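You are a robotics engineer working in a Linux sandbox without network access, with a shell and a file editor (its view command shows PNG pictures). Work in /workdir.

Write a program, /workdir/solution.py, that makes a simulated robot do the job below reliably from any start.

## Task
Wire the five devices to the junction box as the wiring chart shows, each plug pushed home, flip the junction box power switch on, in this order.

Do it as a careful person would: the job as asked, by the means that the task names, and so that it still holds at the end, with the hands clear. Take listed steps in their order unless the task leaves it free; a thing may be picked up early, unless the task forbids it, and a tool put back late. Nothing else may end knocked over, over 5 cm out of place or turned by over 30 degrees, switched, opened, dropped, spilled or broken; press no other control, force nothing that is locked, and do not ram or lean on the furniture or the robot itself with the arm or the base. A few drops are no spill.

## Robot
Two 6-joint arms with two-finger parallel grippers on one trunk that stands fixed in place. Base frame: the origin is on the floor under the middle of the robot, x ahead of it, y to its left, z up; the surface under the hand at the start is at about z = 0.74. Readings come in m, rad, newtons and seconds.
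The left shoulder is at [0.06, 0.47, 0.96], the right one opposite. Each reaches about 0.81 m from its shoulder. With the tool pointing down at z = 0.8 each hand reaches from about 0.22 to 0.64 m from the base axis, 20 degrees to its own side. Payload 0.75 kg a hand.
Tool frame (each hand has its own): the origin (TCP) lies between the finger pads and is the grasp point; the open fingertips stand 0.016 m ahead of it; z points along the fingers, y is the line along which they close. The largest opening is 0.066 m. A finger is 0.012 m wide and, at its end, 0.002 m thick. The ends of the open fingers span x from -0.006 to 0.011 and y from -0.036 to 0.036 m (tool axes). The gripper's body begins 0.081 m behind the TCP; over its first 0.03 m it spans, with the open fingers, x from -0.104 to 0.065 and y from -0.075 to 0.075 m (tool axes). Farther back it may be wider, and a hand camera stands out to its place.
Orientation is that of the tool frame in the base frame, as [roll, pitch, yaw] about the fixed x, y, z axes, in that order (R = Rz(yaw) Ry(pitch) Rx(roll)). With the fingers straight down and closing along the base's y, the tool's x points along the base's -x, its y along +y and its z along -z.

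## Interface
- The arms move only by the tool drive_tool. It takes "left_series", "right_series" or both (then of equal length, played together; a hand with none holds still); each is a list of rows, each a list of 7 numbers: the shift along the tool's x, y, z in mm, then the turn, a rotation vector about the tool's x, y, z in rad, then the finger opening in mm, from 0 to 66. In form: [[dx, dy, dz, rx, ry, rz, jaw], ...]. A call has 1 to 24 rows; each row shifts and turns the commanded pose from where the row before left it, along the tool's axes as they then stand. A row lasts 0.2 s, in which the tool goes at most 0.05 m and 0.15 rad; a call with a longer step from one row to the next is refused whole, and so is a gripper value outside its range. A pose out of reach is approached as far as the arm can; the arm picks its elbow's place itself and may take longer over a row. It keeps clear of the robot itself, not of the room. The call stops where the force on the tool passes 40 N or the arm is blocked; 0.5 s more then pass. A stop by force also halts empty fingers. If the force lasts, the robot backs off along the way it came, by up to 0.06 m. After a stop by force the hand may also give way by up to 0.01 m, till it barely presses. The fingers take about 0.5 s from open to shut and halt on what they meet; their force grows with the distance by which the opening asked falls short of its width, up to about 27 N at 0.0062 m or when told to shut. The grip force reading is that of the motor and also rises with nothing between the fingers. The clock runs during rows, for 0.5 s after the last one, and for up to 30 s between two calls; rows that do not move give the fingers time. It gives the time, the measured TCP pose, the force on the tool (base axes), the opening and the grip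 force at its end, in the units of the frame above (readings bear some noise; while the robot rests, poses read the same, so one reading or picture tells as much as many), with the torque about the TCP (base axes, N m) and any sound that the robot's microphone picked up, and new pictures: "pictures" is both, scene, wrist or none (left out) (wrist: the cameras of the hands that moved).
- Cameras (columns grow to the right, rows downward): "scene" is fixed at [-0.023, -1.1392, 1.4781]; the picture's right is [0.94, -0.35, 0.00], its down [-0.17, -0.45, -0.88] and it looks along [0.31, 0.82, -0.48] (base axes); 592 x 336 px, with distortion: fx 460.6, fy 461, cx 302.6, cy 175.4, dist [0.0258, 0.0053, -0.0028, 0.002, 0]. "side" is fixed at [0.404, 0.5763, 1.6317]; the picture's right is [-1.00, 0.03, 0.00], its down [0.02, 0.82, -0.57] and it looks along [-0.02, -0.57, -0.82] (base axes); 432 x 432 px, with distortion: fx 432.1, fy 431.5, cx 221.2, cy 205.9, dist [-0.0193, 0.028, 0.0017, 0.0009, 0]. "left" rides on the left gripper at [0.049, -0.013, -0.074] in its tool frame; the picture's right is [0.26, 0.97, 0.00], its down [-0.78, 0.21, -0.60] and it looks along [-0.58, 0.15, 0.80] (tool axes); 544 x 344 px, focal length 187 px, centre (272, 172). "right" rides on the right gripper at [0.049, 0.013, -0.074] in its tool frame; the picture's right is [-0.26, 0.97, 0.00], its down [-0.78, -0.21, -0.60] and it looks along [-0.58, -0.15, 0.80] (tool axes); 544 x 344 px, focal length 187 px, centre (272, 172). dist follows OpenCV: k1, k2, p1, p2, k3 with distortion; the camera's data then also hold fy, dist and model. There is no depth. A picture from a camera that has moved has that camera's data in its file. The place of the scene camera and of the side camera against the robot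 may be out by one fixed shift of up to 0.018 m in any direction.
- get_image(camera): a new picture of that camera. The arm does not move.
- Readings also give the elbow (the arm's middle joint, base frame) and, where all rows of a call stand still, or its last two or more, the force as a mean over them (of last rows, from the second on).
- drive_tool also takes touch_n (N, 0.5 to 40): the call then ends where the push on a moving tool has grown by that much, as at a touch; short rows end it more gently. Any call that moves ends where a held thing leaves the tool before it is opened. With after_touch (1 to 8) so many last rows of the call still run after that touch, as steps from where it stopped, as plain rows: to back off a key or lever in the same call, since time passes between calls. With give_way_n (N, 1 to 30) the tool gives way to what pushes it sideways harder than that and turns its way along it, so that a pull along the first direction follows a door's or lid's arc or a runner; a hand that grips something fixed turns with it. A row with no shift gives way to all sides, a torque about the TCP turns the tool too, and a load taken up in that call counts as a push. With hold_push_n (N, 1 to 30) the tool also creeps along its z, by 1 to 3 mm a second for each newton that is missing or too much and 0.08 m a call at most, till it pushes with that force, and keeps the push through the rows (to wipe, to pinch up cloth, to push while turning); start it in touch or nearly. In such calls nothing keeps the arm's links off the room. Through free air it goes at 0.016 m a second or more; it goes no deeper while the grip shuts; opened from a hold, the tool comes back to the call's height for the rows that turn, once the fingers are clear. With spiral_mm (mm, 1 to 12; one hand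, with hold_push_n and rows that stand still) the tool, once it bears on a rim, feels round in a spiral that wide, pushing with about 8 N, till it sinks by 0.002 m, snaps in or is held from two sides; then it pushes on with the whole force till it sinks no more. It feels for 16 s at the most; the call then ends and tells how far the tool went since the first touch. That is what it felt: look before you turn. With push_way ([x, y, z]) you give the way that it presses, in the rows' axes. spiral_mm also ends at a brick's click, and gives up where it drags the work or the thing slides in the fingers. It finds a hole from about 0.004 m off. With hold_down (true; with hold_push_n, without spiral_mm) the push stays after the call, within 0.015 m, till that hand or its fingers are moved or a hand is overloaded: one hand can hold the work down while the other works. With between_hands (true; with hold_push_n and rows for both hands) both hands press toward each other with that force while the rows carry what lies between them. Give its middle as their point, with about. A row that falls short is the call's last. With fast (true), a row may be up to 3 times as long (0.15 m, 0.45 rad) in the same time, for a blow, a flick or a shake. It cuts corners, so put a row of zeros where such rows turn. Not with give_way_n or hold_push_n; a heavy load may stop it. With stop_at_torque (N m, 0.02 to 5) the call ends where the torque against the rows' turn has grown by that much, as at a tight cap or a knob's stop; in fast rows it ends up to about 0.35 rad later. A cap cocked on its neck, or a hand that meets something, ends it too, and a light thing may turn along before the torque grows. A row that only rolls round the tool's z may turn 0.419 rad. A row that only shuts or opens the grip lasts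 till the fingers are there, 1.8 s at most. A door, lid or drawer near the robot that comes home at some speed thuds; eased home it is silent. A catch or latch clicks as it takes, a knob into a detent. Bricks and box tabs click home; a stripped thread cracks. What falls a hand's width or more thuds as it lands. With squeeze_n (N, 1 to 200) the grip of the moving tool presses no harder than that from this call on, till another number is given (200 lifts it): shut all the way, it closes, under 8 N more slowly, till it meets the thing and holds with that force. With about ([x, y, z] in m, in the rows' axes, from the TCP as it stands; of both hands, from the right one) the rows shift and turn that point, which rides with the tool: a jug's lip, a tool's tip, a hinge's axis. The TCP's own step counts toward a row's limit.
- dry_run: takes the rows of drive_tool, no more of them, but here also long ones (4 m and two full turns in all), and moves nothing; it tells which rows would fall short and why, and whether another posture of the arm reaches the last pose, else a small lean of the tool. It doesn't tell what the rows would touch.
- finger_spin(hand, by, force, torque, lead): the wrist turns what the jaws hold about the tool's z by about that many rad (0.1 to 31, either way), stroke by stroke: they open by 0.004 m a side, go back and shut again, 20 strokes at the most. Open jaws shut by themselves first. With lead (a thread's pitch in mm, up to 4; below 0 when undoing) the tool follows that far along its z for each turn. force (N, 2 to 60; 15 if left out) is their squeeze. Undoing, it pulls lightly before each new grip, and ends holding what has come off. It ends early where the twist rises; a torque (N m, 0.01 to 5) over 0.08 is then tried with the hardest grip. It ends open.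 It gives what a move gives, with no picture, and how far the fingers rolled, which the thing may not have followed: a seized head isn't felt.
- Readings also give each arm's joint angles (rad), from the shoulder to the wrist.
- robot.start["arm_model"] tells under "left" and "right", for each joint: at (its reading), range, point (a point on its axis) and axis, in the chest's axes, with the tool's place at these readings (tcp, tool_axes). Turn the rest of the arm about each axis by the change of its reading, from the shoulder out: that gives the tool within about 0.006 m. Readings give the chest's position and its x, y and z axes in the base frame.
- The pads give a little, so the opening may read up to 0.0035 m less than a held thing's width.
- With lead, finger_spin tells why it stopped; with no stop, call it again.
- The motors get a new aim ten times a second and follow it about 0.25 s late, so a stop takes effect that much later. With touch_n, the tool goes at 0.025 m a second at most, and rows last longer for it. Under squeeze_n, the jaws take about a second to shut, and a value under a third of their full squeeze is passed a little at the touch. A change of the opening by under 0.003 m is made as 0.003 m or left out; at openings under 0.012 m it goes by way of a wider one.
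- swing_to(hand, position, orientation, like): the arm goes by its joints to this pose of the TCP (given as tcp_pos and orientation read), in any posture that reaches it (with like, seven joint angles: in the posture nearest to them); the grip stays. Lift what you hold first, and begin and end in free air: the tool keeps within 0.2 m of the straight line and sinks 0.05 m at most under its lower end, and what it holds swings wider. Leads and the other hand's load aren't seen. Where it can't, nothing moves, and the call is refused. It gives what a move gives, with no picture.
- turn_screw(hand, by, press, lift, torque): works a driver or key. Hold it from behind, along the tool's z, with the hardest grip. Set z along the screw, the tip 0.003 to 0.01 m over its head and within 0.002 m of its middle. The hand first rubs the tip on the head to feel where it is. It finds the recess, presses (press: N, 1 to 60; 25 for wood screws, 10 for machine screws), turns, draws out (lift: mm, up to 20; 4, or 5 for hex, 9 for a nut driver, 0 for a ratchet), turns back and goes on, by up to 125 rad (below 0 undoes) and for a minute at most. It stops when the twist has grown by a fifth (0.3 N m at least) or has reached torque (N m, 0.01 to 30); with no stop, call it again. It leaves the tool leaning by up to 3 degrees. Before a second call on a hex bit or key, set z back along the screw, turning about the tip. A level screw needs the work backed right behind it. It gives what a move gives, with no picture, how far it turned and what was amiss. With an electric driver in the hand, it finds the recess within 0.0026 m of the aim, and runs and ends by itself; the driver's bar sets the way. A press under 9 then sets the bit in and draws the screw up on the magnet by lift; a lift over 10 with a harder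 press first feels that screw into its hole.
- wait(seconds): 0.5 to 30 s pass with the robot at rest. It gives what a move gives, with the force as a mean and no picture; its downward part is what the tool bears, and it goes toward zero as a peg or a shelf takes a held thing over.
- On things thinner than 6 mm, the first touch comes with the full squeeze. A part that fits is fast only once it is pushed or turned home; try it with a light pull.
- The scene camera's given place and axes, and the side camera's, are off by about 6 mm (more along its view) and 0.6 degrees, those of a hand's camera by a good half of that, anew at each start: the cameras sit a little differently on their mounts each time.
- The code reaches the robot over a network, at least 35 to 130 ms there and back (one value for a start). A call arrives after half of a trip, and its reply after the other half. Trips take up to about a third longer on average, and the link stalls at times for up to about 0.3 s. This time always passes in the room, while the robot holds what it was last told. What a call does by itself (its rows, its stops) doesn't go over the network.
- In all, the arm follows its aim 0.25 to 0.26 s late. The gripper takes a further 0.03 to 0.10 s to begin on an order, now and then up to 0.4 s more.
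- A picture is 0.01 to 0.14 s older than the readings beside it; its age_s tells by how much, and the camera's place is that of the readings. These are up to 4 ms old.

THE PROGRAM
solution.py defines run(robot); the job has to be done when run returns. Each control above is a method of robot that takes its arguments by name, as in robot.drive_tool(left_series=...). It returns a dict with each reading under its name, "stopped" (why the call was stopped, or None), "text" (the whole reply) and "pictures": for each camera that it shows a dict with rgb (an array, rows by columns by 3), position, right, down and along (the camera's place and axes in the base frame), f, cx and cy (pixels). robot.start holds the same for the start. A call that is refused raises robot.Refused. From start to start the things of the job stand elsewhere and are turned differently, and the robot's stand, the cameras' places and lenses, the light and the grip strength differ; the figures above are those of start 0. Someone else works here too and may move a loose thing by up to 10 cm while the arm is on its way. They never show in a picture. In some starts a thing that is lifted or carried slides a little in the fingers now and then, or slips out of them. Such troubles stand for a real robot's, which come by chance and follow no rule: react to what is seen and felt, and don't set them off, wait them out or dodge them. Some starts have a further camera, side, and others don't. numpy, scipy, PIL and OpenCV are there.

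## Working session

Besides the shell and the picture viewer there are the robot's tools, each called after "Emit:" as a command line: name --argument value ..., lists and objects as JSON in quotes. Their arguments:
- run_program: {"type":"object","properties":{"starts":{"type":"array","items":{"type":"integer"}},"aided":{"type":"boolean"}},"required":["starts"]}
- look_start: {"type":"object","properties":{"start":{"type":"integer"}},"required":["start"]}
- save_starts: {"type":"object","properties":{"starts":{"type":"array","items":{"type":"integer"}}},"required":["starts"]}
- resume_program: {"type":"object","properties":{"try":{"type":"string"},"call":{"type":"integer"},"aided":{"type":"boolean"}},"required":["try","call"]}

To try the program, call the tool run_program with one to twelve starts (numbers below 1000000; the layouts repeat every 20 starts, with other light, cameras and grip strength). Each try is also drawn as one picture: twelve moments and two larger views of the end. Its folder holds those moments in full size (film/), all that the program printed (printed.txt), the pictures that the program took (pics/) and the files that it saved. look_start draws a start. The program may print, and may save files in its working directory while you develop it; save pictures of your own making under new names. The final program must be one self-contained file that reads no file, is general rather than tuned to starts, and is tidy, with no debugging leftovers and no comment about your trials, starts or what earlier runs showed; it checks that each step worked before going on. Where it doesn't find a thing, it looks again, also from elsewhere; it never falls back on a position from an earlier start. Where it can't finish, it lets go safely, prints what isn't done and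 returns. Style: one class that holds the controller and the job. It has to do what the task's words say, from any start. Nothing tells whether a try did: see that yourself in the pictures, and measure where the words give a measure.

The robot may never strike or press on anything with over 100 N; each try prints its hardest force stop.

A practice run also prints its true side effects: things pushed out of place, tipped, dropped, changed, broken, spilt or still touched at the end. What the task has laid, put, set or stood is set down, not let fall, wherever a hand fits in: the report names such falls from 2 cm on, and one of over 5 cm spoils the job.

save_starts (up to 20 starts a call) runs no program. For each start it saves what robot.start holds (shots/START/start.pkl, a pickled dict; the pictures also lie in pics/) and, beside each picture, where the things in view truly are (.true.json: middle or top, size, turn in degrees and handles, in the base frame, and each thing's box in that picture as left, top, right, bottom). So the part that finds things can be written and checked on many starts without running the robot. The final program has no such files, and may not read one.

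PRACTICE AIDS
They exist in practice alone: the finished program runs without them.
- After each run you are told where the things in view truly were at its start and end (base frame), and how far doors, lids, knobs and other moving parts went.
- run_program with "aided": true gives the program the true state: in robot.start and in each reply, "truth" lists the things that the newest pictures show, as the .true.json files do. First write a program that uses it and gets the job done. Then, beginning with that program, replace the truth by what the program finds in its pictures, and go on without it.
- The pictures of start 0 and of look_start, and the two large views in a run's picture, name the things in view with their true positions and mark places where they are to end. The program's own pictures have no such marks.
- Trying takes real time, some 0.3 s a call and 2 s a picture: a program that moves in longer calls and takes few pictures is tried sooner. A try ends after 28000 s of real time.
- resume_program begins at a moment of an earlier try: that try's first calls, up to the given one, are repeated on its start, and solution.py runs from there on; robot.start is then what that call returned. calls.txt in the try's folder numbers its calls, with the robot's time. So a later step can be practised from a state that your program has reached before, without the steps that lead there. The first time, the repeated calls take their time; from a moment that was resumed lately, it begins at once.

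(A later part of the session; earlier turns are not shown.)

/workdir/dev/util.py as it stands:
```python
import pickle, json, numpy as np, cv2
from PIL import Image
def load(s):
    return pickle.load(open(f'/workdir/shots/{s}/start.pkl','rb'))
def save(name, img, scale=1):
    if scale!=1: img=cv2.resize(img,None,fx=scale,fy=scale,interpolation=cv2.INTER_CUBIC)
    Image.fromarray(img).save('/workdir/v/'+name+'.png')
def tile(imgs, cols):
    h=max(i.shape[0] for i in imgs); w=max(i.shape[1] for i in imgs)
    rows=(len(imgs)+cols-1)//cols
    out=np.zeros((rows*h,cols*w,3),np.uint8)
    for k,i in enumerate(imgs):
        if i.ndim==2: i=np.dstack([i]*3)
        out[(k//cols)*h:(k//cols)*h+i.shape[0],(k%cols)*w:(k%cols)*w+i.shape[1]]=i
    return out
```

View /workdir/v/a.png

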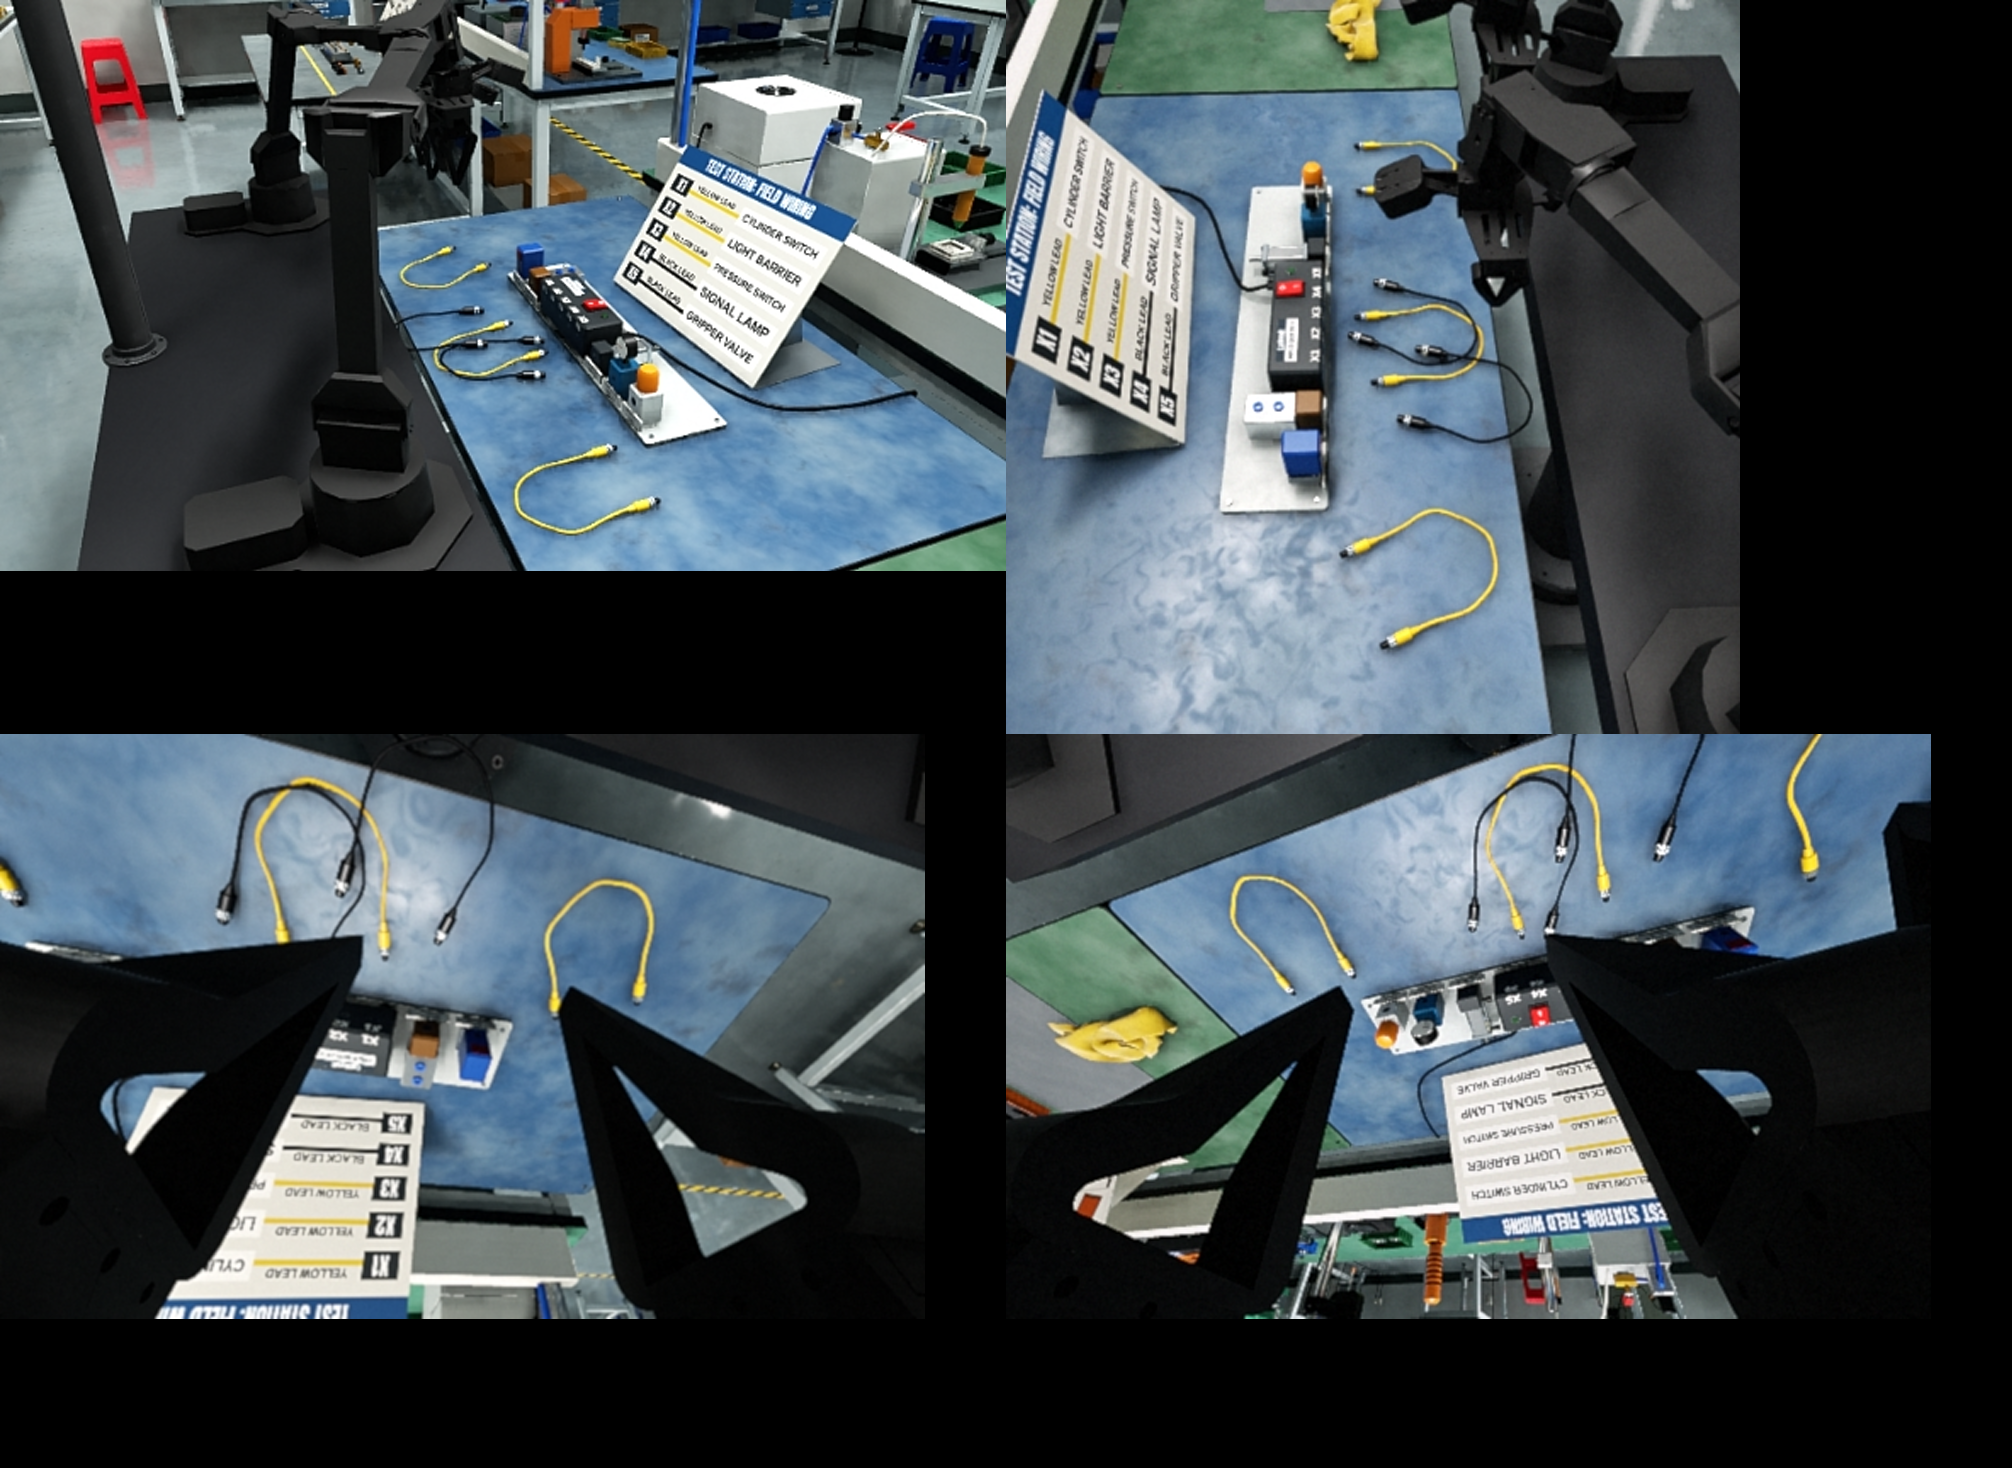

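View /workdir/v/b.png

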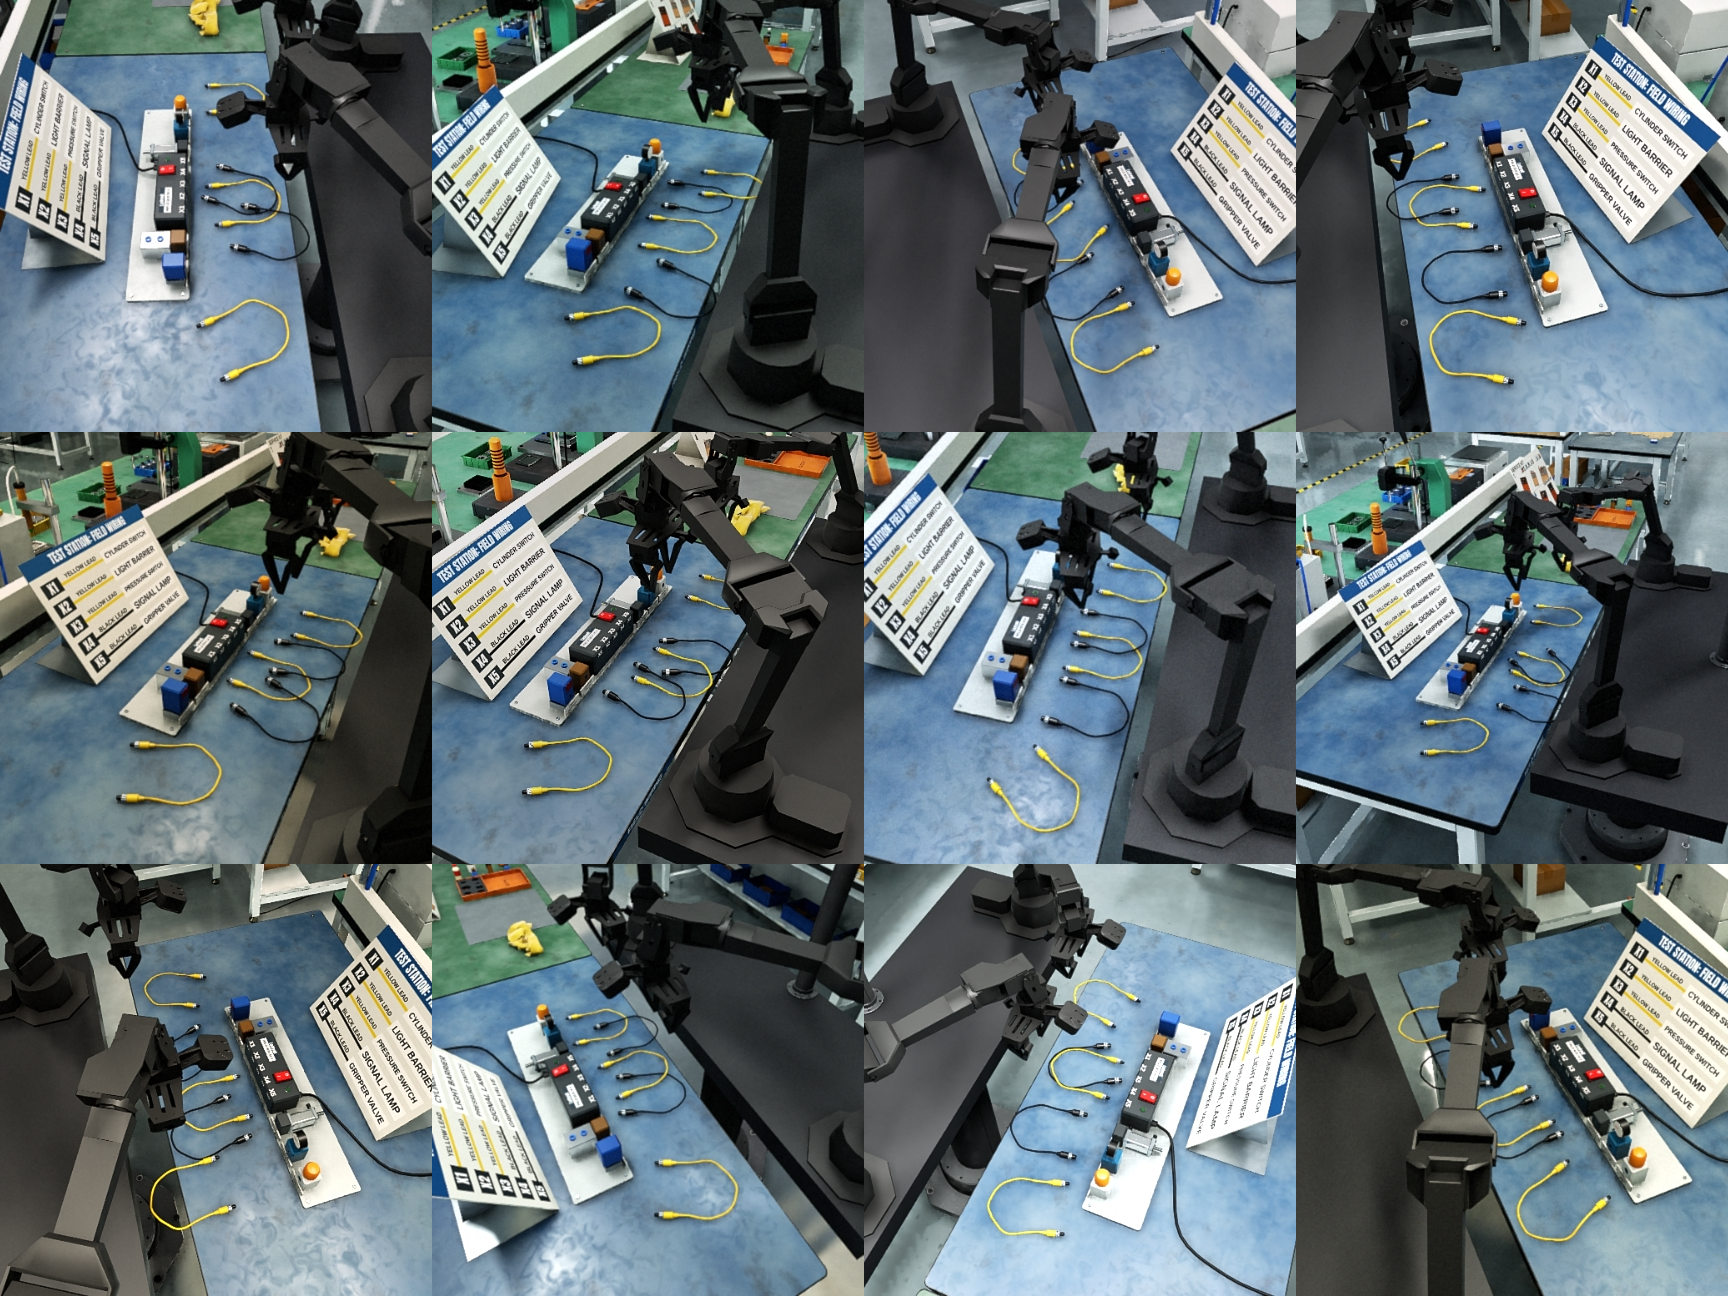

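```bash
cd /workdir/dev; python3 -c "
from util import *
save('b',tile([load(s)['pictures']['side']['rgb'] for s in range(12,20)],4))
save('c',tile([load(s)['pictures']['scene']['rgb'] for s in range(0,20)],4))
for s in range(20):
    d=load(s)
    th={}
    for c in d['pictures']:
        for t in json.load(open(f'../shots/{s}/pics/000_{c}.true.json'))['things']:
            th[(t['name'],tuple(t['centre']))]=t
    sw=[t for t in th.values() if 'switch' in t['name']]
    print(s, list(d['pictures']), d['left_tcp_pos'], d['right_tcp_pos'], d['chest position'], d['left_elbow'], sw[0]['pivot'] if sw else None, sw[0]['axis'] if sw else None, set(t['name'] for t in th.values()))
    print('   ',[(t['name'][0],t['centre'],t['yaw']) for t in th.values() if 'plug' in t['name']])
"
```

```text
0 ['scene', 'right', 'left', 'side'] [0.2791, 0.0744, 1.0456] [0.2589, -0.1289, 1.1075] [-0.0001, -0.0, 0.96] [0.1371, 0.3323, 1.2218] [0.516, -0.09, 0.819] [0.0, -1.0, 0.0] {'yellow lead', 'black lead', 'black plug', 'yellow plug', 'junction box power switch'}
    [('y', [0.381, 0.366, 0.747], -67.0), ('y', [0.426, 0.26, 0.747], -67.0), ('b', [0.415, -0.05, 0.748], -113.0), ('b', [0.375, -0.151, 0.748], -110.0), ('y', [0.399, -0.363, 0.747], -88.0), ('y', [0.402, -0.479, 0.747], -88.0), ('b', [0.348, 0.089, 0.748], -106.0), ('b', [0.317, -0.026, 0.749], -105.0), ('y', [0.382, 0.02, 0.747], -83.0), ('y', [0.404, -0.095, 0.747], -84.0)]
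1 ['scene', 'right', 'left', 'side'] [0.2601, 0.1294, 1.1092] [0.2787, -0.0752, 1.0466] [-0.0001, -0.0001, 0.96] [0.114, 0.379, 1.2471] [0.516, 0.01, 0.819] [0.0, -1.0, 0.0] {'yellow lead', 'black lead', 'black plug', 'yellow plug', 'junction box power switch'}
    [('y', [0.38, 0.475, 0.747], -57.0), ('y', [0.444, 0.378, 0.747], -57.0), ('b', [0.391, -0.059, 0.748], -80.0), ('b', [0.412, -0.173, 0.748], -80.0), ('y', [0.319, -0.147, 0.747], -76.0), ('y', [0.344, -0.261, 0.747], -77.0), ('b', [0.361, 0.277, 0.748], -106.0), ('b', [0.329, 0.166, 0.748], -106.0), ('y', [0.388, 0.116, 0.747], -79.0), ('y', [0.41, 0.002, 0.747], -79.0)]
2 ['scene', 'right', 'left', 'side'] [0.3218, 0.1468, 1.0467] [0.2813, -0.0618, 1.0456] [0.0002, 0.0, 0.9601] [0.136, 0.3761, 1.241] [0.516, 0.01, 0.819] [0.0, -1.0, 0.0] {'yellow lead', 'black lead', 'black plug', 'yellow plug', 'junction box power switch'}
    [('y', [0.423, 0.351, 0.747], -93.0), ('y', [0.416, 0.235, 0.747], -93.0), ('b', [0.343, -0.062, 0.748], -75.0), ('b', [0.374, -0.174, 0.748], -74.0), ('y', [0.381, -0.214, 0.747], -87.0), ('y', [0.387, -0.33, 0.747], -87.0), ('b', [0.351, 0.265, 0.748], -62.0), ('b', [0.404, 0.162, 0.748], -63.0), ('y', [0.359, 0.104, 0.747], -62.0), ('y', [0.413, 0.002, 0.747], -62.0)]
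3 ['scene', 'right', 'left', 'side'] [0.3058, 0.1797, 1.0753] [0.2682, -0.1077, 1.1017] [-0.0001, 0.0001, 0.9601] [0.1149, 0.4049, 1.2538] [0.516, 0.01, 0.819] [0.0, -1.0, 0.0] {'yellow lead', 'black lead', 'black plug', 'yellow plug', 'junction box power switch'}
    [('y', [0.329, 0.417, 0.747], -75.0), ('y', [0.358, 0.304, 0.747], -75.0), ('b', [0.41, -0.065, 0.748], -100.0), ('b', [0.39, -0.18, 0.748], -100.0), ('y', [0.411, -0.245, 0.747], -118.0), ('y', [0.356, -0.347, 0.747], -118.0), ('b', [0.362, 0.177, 0.748], -97.0), ('b', [0.339, 0.067, 0.749], -95.0), ('y', [0.418, 0.121, 0.747], -113.0), ('y', [0.373, 0.014, 0.747], -113.0)]
4 ['scene', 'right', 'left', 'side'] [0.3052, 0.18, 1.0733] [0.3313, -0.1223, 1.0463] [-0.0001, -0.0, 0.9601] [0.115, 0.4051, 1.2538] [0.516, 0.01, 0.819] [0.0, -1.0, 0.0] {'yellow lead', 'black lead', 'black plug', 'yellow plug', 'junction box power switch'}
    [('y', [0.462, 0.461, 0.747], -66.0), ('y', [0.51, 0.356, 0.747], -66.0), ('b', [0.348, 0.034, 0.749], -75.0), ('b', [0.378, -0.08, 0.748], -76.0), ('y', [0.349, -0.124, 0.747], -85.0), ('y', [0.36, -0.239, 0.747], -84.0), ('b', [0.381, 0.188, 0.748], -108.0), ('b', [0.344, 0.078, 0.749], -109.0), ('y', [0.422, 0.112, 0.747], -91.0), ('y', [0.42, -0.004, 0.747], -91.0)]
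5 ['scene', 'right', 'left', 'side'] [0.2845, 0.3085, 1.1246] [0.2862, -0.0286, 1.0455] [0.0001, -0.0001, 0.9601] [0.048, 0.4782, 1.266] [0.516, 0.11, 0.819] [0.0, -1.0, 0.0] {'yellow lead', 'black lead', 'black plug', 'yellow plug', 'junction box power switch'}
    [('y', [0.417, 0.573, 0.747], -56.0), ('y', [0.481, 0.476, 0.747], -56.0), ('b', [0.319, 0.151, 0.748], -61.0), ('b', [0.375, 0.049, 0.748], -61.0), ('y', [0.391, -0.149, 0.747], -87.0), ('y', [0.397, -0.265, 0.747], -87.0), ('b', [0.409, 0.282, 0.748], -100.0), ('b', [0.389, 0.168, 0.748], -100.0), ('y', [0.374, 0.207, 0.747], -90.0), ('y', [0.373, 0.091, 0.747], -91.0)]
6 ['scene', 'right', 'left', 'side'] [0.3414, 0.2414, 1.0476] [0.2853, -0.04, 1.0453] [-0.0001, 0.0001, 0.9598] [0.112, 0.4279, 1.258] [0.516, 0.06, 0.819] [0.0, -1.0, 0.0] {'yellow lead', 'black lead', 'black plug', 'yellow plug', 'junction box power switch'}
    [('y', [0.447, 0.511, 0.747], -124.0), ('y', [0.382, 0.415, 0.747], -124.0), ('b', [0.381, 0.103, 0.748], -86.0), ('b', [0.386, -0.012, 0.748], -87.0), ('y', [0.368, -0.099, 0.747], -92.0), ('y', [0.364, -0.215, 0.747], -92.0), ('b', [0.384, 0.335, 0.748], -94.0), ('b', [0.376, 0.219, 0.748], -94.0), ('y', [0.38, 0.181, 0.747], -87.0), ('y', [0.385, 0.065, 0.747], -87.0)]
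7 ['scene', 'right', 'left', 'side'] [0.3194, 0.2707, 1.1295] [0.2844, -0.0431, 1.0454] [0.0001, -0.0001, 0.9599] [0.0898, 0.4468, 1.2629] [0.516, 0.06, 0.819] [0.0, -1.0, 0.0] {'yellow lead', 'black lead', 'black plug', 'yellow plug', 'junction box power switch'}
    [('y', [0.464, 0.539, 0.747], -63.0), ('y', [0.517, 0.436, 0.747], -63.0), ('b', [0.401, 0.093, 0.748], -121.0), ('b', [0.307, 0.001, 0.748], -131.0), ('y', [0.409, -0.165, 0.747], -78.0), ('y', [0.433, -0.278, 0.747], -78.0), ('b', [0.35, 0.308, 0.748], -100.0), ('b', [0.334, 0.211, 0.748], -93.0), ('y', [0.378, 0.141, 0.747], -107.0), ('y', [0.392, 0.039, 0.747], -98.0)]
8 ['scene', 'right', 'left', 'side'] [0.2818, 0.2152, 1.1223] [0.2828, -0.0574, 1.046] [-0.0001, -0.0001, 0.9601] [0.0909, 0.434, 1.262] [0.566, 0.06, 0.819] [0.0, -1.0, 0.0] {'yellow lead', 'black lead', 'black plug', 'yellow plug', 'junction box power switch'}
    [('y', [0.476, 0.503, 0.747], -115.0), ('y', [0.427, 0.397, 0.747], -115.0), ('b', [0.422, 0.079, 0.748], -82.0), ('b', [0.438, -0.036, 0.748], -82.0), ('y', [0.349, -0.061, 0.747], -89.0), ('y', [0.352, -0.177, 0.747], -89.0), ('b', [0.409, 0.31, 0.748], -69.0), ('b', [0.45, 0.202, 0.748], -69.0), ('y', [0.463, 0.132, 0.747], -93.0), ('y', [0.457, 0.016, 0.747], -93.0)]
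9 ['scene', 'right', 'left', 'side'] [0.3306, 0.1267, 1.0461] [0.3245, -0.1381, 1.0463] [-0.0, -0.0001, 0.96] [0.148, 0.358, 1.2309] [0.516, -0.04, 0.819] [0.0, -1.0, 0.0] {'yellow lead', 'black lead', 'black plug', 'yellow plug', 'junction box power switch'}
    [('y', [0.441, 0.364, 0.747], -118.0), ('y', [0.387, 0.261, 0.747], -118.0), ('b', [0.35, -0.101, 0.748], -92.0), ('b', [0.343, -0.219, 0.749], -93.0), ('y', [0.422, -0.182, 0.747], -99.0), ('y', [0.404, -0.297, 0.747], -99.0), ('b', [0.405, 0.101, 0.748], -111.0), ('b', [0.363, -0.007, 0.748], -111.0), ('y', [0.389, 0.047, 0.747], -88.0), ('y', [0.392, -0.069, 0.747], -88.0)]
10 ['scene', 'right', 'left', 'side'] [0.3259, 0.1375, 1.0464] [0.3381, -0.0992, 1.0459] [-0.0002, 0.0001, 0.9601] [0.1422, 0.3679, 1.237] [0.566, 0.01, 0.819] [0.0, -1.0, 0.0] {'yellow lead', 'black lead', 'black plug', 'yellow plug', 'junction box power switch'}
    [('y', [0.414, 0.349, 0.747], -106.0), ('y', [0.382, 0.238, 0.747], -106.0), ('b', [0.414, -0.056, 0.748], -81.0), ('b', [0.433, -0.17, 0.748], -81.0), ('y', [0.444, -0.239, 0.747], -72.0), ('y', [0.479, -0.349, 0.747], -72.0), ('b', [0.394, 0.157, 0.748], -63.0), ('b', [0.46, 0.064, 0.748], -62.0), ('y', [0.443, 0.128, 0.747], -89.0), ('y', [0.447, 0.013, 0.747], -89.0)]
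11 ['scene', 'right', 'left', 'side'] [0.3639, 0.2051, 1.0464] [0.2856, -0.0314, 1.045] [0.0001, -0.0, 0.9599] [0.141, 0.3989, 1.2461] [0.566, 0.06, 0.819] [0.0, -1.0, 0.0] {'yellow lead', 'black lead', 'black plug', 'yellow plug', 'junction box power switch'}
    [('y', [0.377, 0.489, 0.747], -103.0), ('y', [0.351, 0.376, 0.747], -103.0), ('b', [0.427, 0.102, 0.748], -84.0), ('b', [0.435, -0.014, 0.748], -86.0), ('y', [0.416, -0.088, 0.747], -71.0), ('y', [0.454, -0.198, 0.747], -71.0), ('b', [0.387, 0.3, 0.748], -109.0), ('b', [0.349, 0.19, 0.748], -109.0), ('y', [0.424, 0.14, 0.747], -86.0), ('y', [0.434, 0.024, 0.747], -85.0)]
12 ['scene', 'right', 'left', 'side'] [0.3234, 0.1431, 1.0466] [0.3348, -0.1108, 1.0463] [0.0, -0.0002, 0.96] [0.1379, 0.3731, 1.2391] [0.566, 0.01, 0.819] [0.0, -1.0, 0.0] {'yellow lead', 'black lead', 'black plug', 'yellow plug', 'junction box power switch'}
    [('y', [0.413, 0.303, 0.747], -88.0), ('y', [0.413, 0.187, 0.747], -91.0), ('b', [0.403, 0.053, 0.748], -65.0), ('b', [0.452, -0.052, 0.748], -65.0), ('y', [0.44, -0.257, 0.747], -112.0), ('y', [0.397, -0.364, 0.747], -112.0), ('b', [0.398, 0.266, 0.748], -85.0), ('b', [0.405, 0.153, 0.748], -85.0), ('y', [0.439, 0.11, 0.747], -92.0), ('y', [0.435, -0.006, 0.747], -93.0)]
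13 ['scene', 'right', 'left', 'side'] [0.3512, 0.2265, 1.0775] [0.2808, -0.0641, 1.071] [0.0001, 0.0001, 0.9601] [0.125, 0.415, 1.2541] [0.516, 0.01, 0.819] [0.0, -1.0, 0.0] {'yellow lead', 'black lead', 'black plug', 'yellow plug', 'junction box power switch'}
    [('y', [0.429, 0.433, 0.747], -109.0), ('y', [0.39, 0.323, 0.747], -109.0), ('b', [0.39, -0.062, 0.748], -112.0), ('b', [0.344, -0.167, 0.748], -114.0), ('y', [0.416, -0.188, 0.747], -90.0), ('y', [0.416, -0.304, 0.747], -90.0), ('b', [0.359, 0.258, 0.748], -102.0), ('b', [0.334, 0.144, 0.748], -102.0), ('y', [0.384, 0.101, 0.747], -77.0), ('y', [0.415, -0.012, 0.747], -73.0)]
14 ['scene', 'right', 'left', 'side'] [0.3333, 0.1188, 1.0462] [0.3254, -0.1365, 1.047] [-0.0001, -0.0001, 0.9599] [0.152, 0.351, 1.226] [0.516, -0.04, 0.819] [0.0, -1.0, 0.0] {'yellow lead', 'black lead', 'black plug', 'yellow plug', 'junction box power switch'}
    [('y', [0.353, 0.382, 0.747], -93.0), ('y', [0.348, 0.266, 0.747], -93.0), ('b', [0.358, -0.027, 0.748], -90.0), ('b', [0.359, -0.144, 0.748], -90.0), ('y', [0.363, -0.2, 0.747], -65.0), ('y', [0.412, -0.305, 0.747], -65.0), ('b', [0.397, 0.219, 0.748], -124.0), ('b', [0.333, 0.122, 0.748], -124.0), ('y', [0.413, 0.054, 0.747], -93.0), ('y', [0.408, -0.062, 0.747], -92.0)]
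15 ['scene', 'right', 'left', 'side'] [0.3194, 0.2715, 1.1329] [0.2858, -0.0359, 1.0454] [0.0001, 0.0002, 0.96] [0.091, 0.4461, 1.263] [0.566, 0.06, 0.819] [0.0, -1.0, 0.0] {'yellow lead', 'black lead', 'black plug', 'yellow plug', 'junction box power switch'}
    [('y', [0.581, 0.522, 0.747], -87.0), ('y', [0.586, 0.406, 0.747], -87.0), ('b', [0.387, 0.075, 0.749], -75.0), ('b', [0.41, -0.043, 0.748], -80.0), ('y', [0.389, -0.184, 0.747], -97.0), ('y', [0.374, -0.299, 0.747], -97.0), ('b', [0.459, 0.228, 0.748], -86.0), ('b', [0.467, 0.113, 0.748], -86.0), ('y', [0.459, 0.151, 0.747], -88.0), ('y', [0.461, 0.036, 0.747], -88.0)]
16 ['scene', 'right', 'left', 'side'] [0.2824, 0.061, 1.0456] [0.2984, -0.1899, 1.0902] [-0.0001, 0.0001, 0.9599] [0.142, 0.319, 1.213] [0.566, -0.09, 0.819] [0.0, -1.0, 0.0] {'yellow lead', 'black lead', 'black plug', 'yellow plug', 'junction box power switch'}
    [('y', [0.406, 0.329, 0.747], -63.0), ('y', [0.462, 0.227, 0.747], -60.0), ('b', [0.425, -0.177, 0.748], -109.0), ('b', [0.388, -0.287, 0.748], -109.0), ('y', [0.461, -0.35, 0.747], -68.0), ('y', [0.505, -0.457, 0.747], -68.0), ('b', [0.441, 0.169, 0.748], -96.0), ('b', [0.429, 0.053, 0.748], -101.0), ('y', [0.439, -0.006, 0.747], -117.0), ('y', [0.386, -0.109, 0.747], -117.0)]
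17 ['scene', 'right', 'left', 'side'] [0.3119, 0.167, 1.0473] [0.282, -0.0605, 1.0454] [-0.0001, -0.0, 0.96] [0.123, 0.3948, 1.2501] [0.516, 0.01, 0.819] [0.0, -1.0, 0.0] {'yellow lead', 'black lead', 'black plug', 'yellow plug', 'junction box power switch'}
    [('y', [0.406, 0.429, 0.747], -116.0), ('y', [0.355, 0.325, 0.747], -116.0), ('b', [0.348, 0.034, 0.748], -92.0), ('b', [0.35, -0.079, 0.748], -92.0), ('y', [0.32, -0.204, 0.747], -64.0), ('y', [0.37, -0.309, 0.747], -64.0), ('b', [0.395, 0.273, 0.748], -110.0), ('b', [0.356, 0.164, 0.748], -110.0), ('y', [0.401, -0.02, 0.747], -84.0), ('y', [0.414, -0.135, 0.747], -83.0)]
18 ['scene', 'right', 'left', 'side'] [0.2977, 0.1921, 1.1] [0.2775, -0.0786, 1.0685] [0.0001, 0.0, 0.96] [0.1071, 0.4149, 1.2571] [0.516, 0.01, 0.819] [0.0, -1.0, 0.0] {'yellow lead', 'black lead', 'black plug', 'yellow plug', 'junction box power switch'}
    [('y', [0.36, 0.342, 0.747], -78.0), ('y', [0.384, 0.228, 0.747], -76.0), ('b', [0.376, -0.045, 0.748], -82.0), ('b', [0.393, -0.16, 0.748], -82.0), ('y', [0.411, -0.237, 0.747], -79.0), ('y', [0.433, -0.351, 0.747], -79.0), ('b', [0.399, 0.174, 0.748], -117.0), ('b', [0.343, 0.052, 0.748], -127.0), ('y', [0.364, 0.132, 0.747], -84.0), ('y', [0.38, 0.012, 0.747], -84.0)]
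19 ['scene', 'right', 'left', 'side'] [0.36, 0.2685, 1.0476] [0.2839, -0.0472, 1.0458] [0.0, 0.0001, 0.9601] [0.115, 0.4331, 1.259] [0.566, 0.11, 0.819] [0.0, -1.0, 0.0] {'yellow lead', 'black lead', 'black plug', 'yellow plug', 'junction box power switch'}
    [('y', [0.426, 0.538, 0.747], -85.0), ('y', [0.437, 0.423, 0.747], -84.0), ('b', [0.486, 0.106, 0.748], -137.0), ('b', [0.399, 0.049, 0.748], -129.0), ('y', [0.441, -0.124, 0.747], -63.0), ('y', [0.495, -0.227, 0.747], -62.0), ('b', [0.408, 0.266, 0.748], -98.0), ('b', [0.368, 0.141, 0.749], -109.0), ('y', [0.463, 0.208, 0.747], -90.0), ('y', [0.462, 0.092, 0.747], -90.0)]
```

View /workdir/v/b.png

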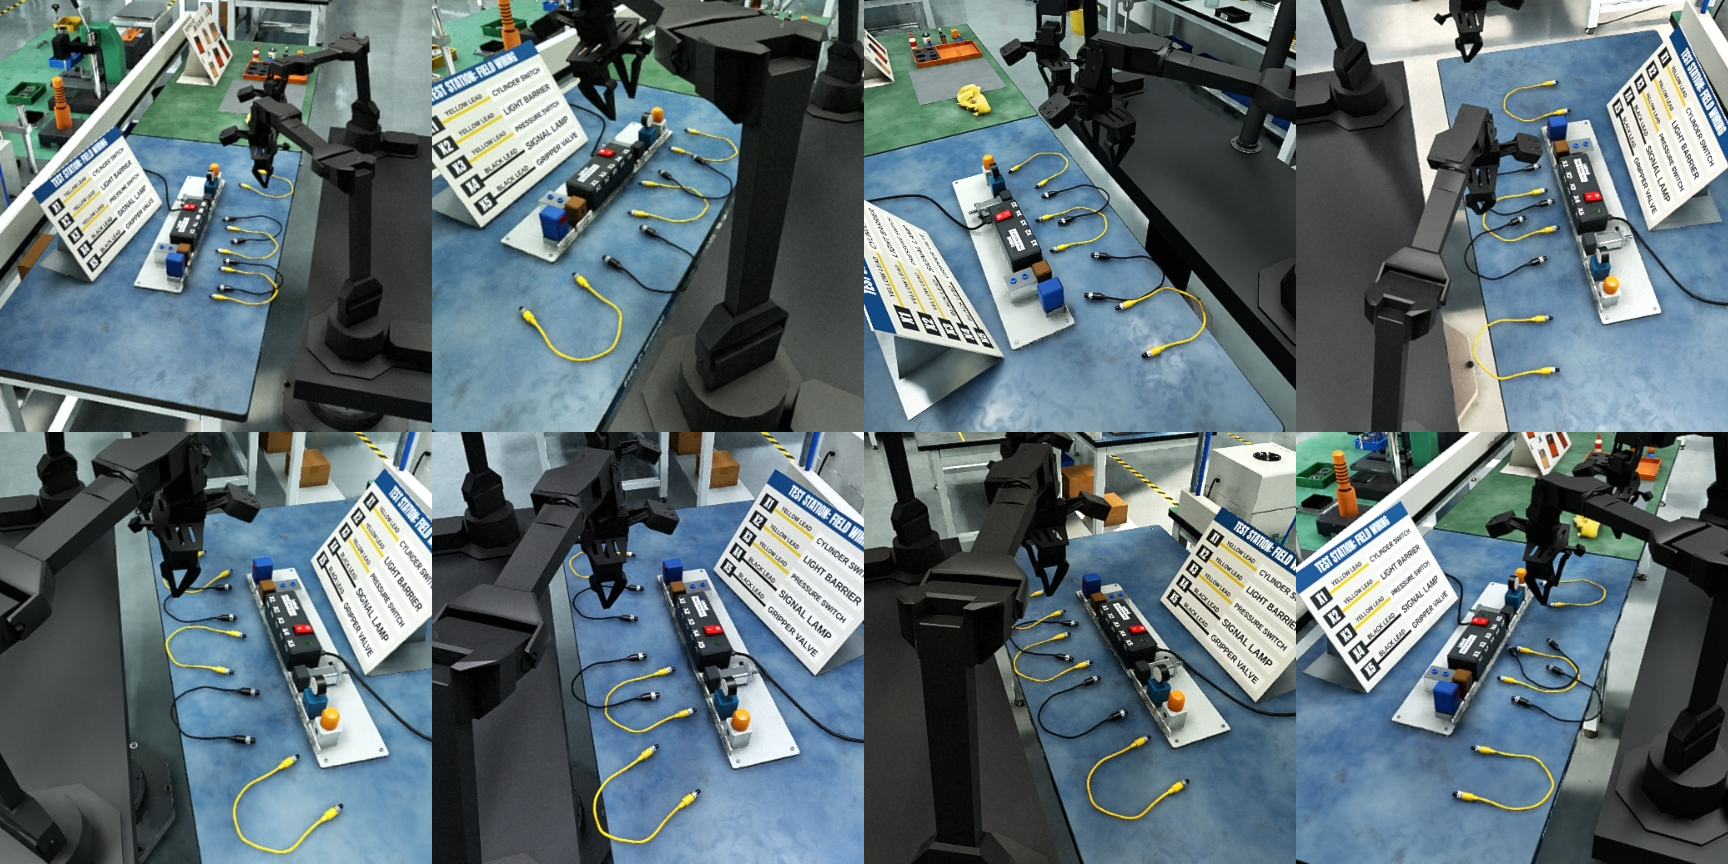

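View /workdir/v/c.png

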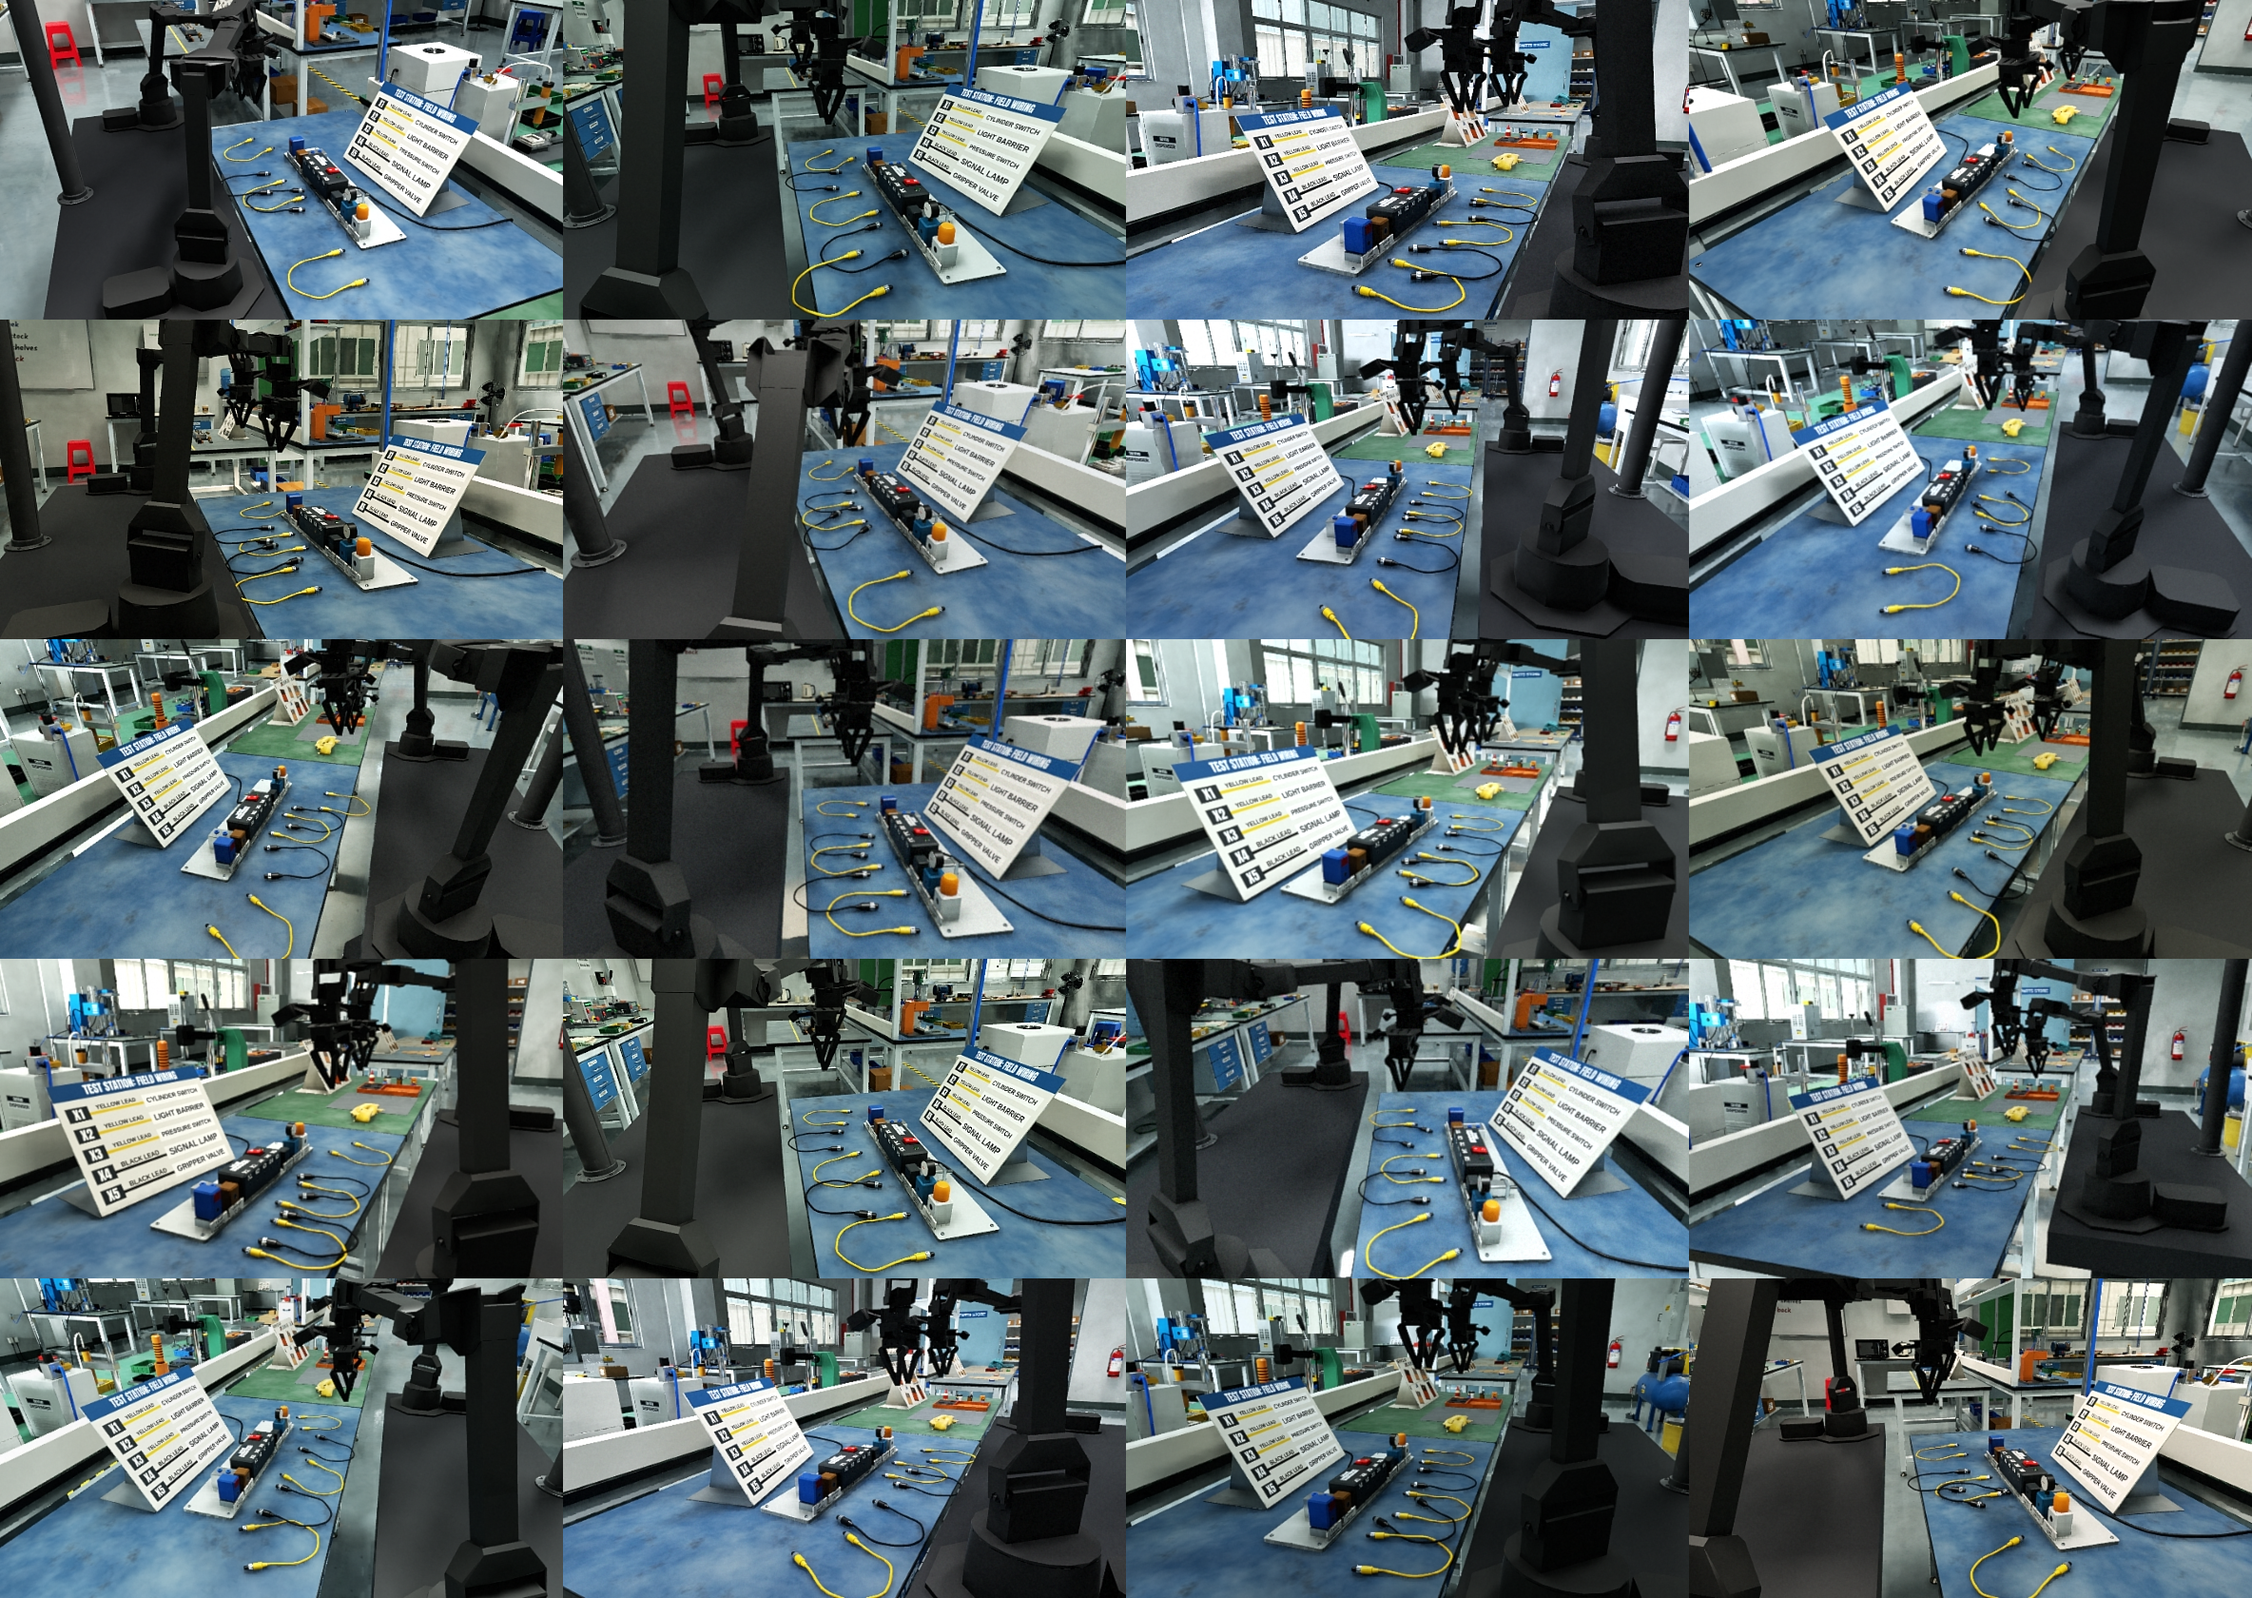

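```bash
cd /workdir; cat > dev/base.py <<'EOF'
import time, pickle, os
import numpy as np
from scipy.spatial.transform import Rotation as Rot
np.set_printoptions(precision=4, suppress=True, linewidth=160)
DOWN = np.diag([-1.0, 1.0, -1.0])
def ori(yaw=0, pitch=0, roll=0):
    # pitch>0: fingers lean forward (+x)
    return Rot.from_euler('z', yaw, degrees=True).as_matrix() @ Rot.from_euler('y', -pitch, degrees=True).as_matrix() @ Rot.from_euler('x', roll, degrees=True).as_matrix() @ DOWN
class X:
    def __init__(s, robot):
        s.r = robot; s.last = robot.start; s.log = []
        s.cmd = {h: s.pose(h) for h in ('left', 'right')}
        s.jaw = {h: 66 for h in ('left', 'right')}
    def pose(s, h):
        return np.array(s.last[h + '_tcp_pos']), Rot.from_euler('xyz', s.last[h + '_orientation']).as_matrix()
    def rec(s, tag, d):
        if h_ok(d): s.last = d
        s.log.append((tag, d)); return d
    def go(s, h, p, R=None, jaw=None, step=0.04, **kw):
        p0, R0 = s.cmd[h]
        if R is None: R = R0
        if jaw is not None: s.jaw[h] = jaw
        p = np.array(p, float)
        rv = Rot.from_matrix(R0.T @ R).as_rotvec()
        n = max(1, int(np.ceil(max(np.linalg.norm(p - p0) / step, np.linalg.norm(rv) / 0.13))))
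        rows = []; Rc = R0
        for i in range(n):
            rows.append([*(Rc.T @ (p - p0) / n * 1000), *(rv / n), s.jaw[h]])
            Rc = Rc @ Rot.from_rotvec(rv / n).as_matrix()
        rows = [[float(x) for x in r] for r in rows]
        while rows:
            d = s.r.drive_tool(**{h + '_series': rows[:24]}, **kw); rows = rows[24:]
            s.rec('go', d)
        s.cmd[h] = (p, R)
        q, Q = s.pose(h)
        print(h, 'cmd', p, 'err mm', np.round((q - p) * 1000, 1), 'rot', np.round(np.degrees(Rot.from_matrix(Q @ R.T).as_rotvec()), 2), 'F', d[h + '_wrist_force'], 'gap', d[h + '_finger_gap'], 't', d['t'], d['stopped'])
        return d
    def shot(s, cam, tag=''):
        d = s.r.get_image(camera=cam); s.rec('img ' + tag, d); return d
    def dump(s):
        pickle.dump(s.log, open('log.pkl', 'wb'))
def h_ok(d): return 'left_tcp_pos' in d and 'right_tcp_pos' in d
EOF
cat > dev/e1.py <<'EOF'
def run(robot):
    print(os.getcwd(), os.listdir('.'), os.path.exists('/workdir/dev'))
    print([m for m in dir(robot) if not m.startswith('_')])
    x = X(robot)
    print(robot.start.keys())
    x.go('left', [0.28, 0.35, 1.0], ori())
    d = x.go('right', [0.36, -0.07, 0.92], ori())
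    print(d['text']); print(d.keys())
    d = x.shot('right'); print(d['text']); print(d.keys())
    for y in (0.1, 0.0, -0.1, -0.2, -0.3):
        x.go('right', [0.42, y, 0.82], ori()); x.shot('right')
    x.go('right', [0.42, -0.07, 0.85], ori(0, 30)); x.shot('right')
    for y in (0.1, 0.0, -0.1, -0.2, -0.3):
        x.go('right', [0.42, y, 0.79], ori(0, 30)); x.shot('right')
    x.dump()
EOF
cat dev/base.py dev/e1.py > solution.py
```

```text
(no output)
```

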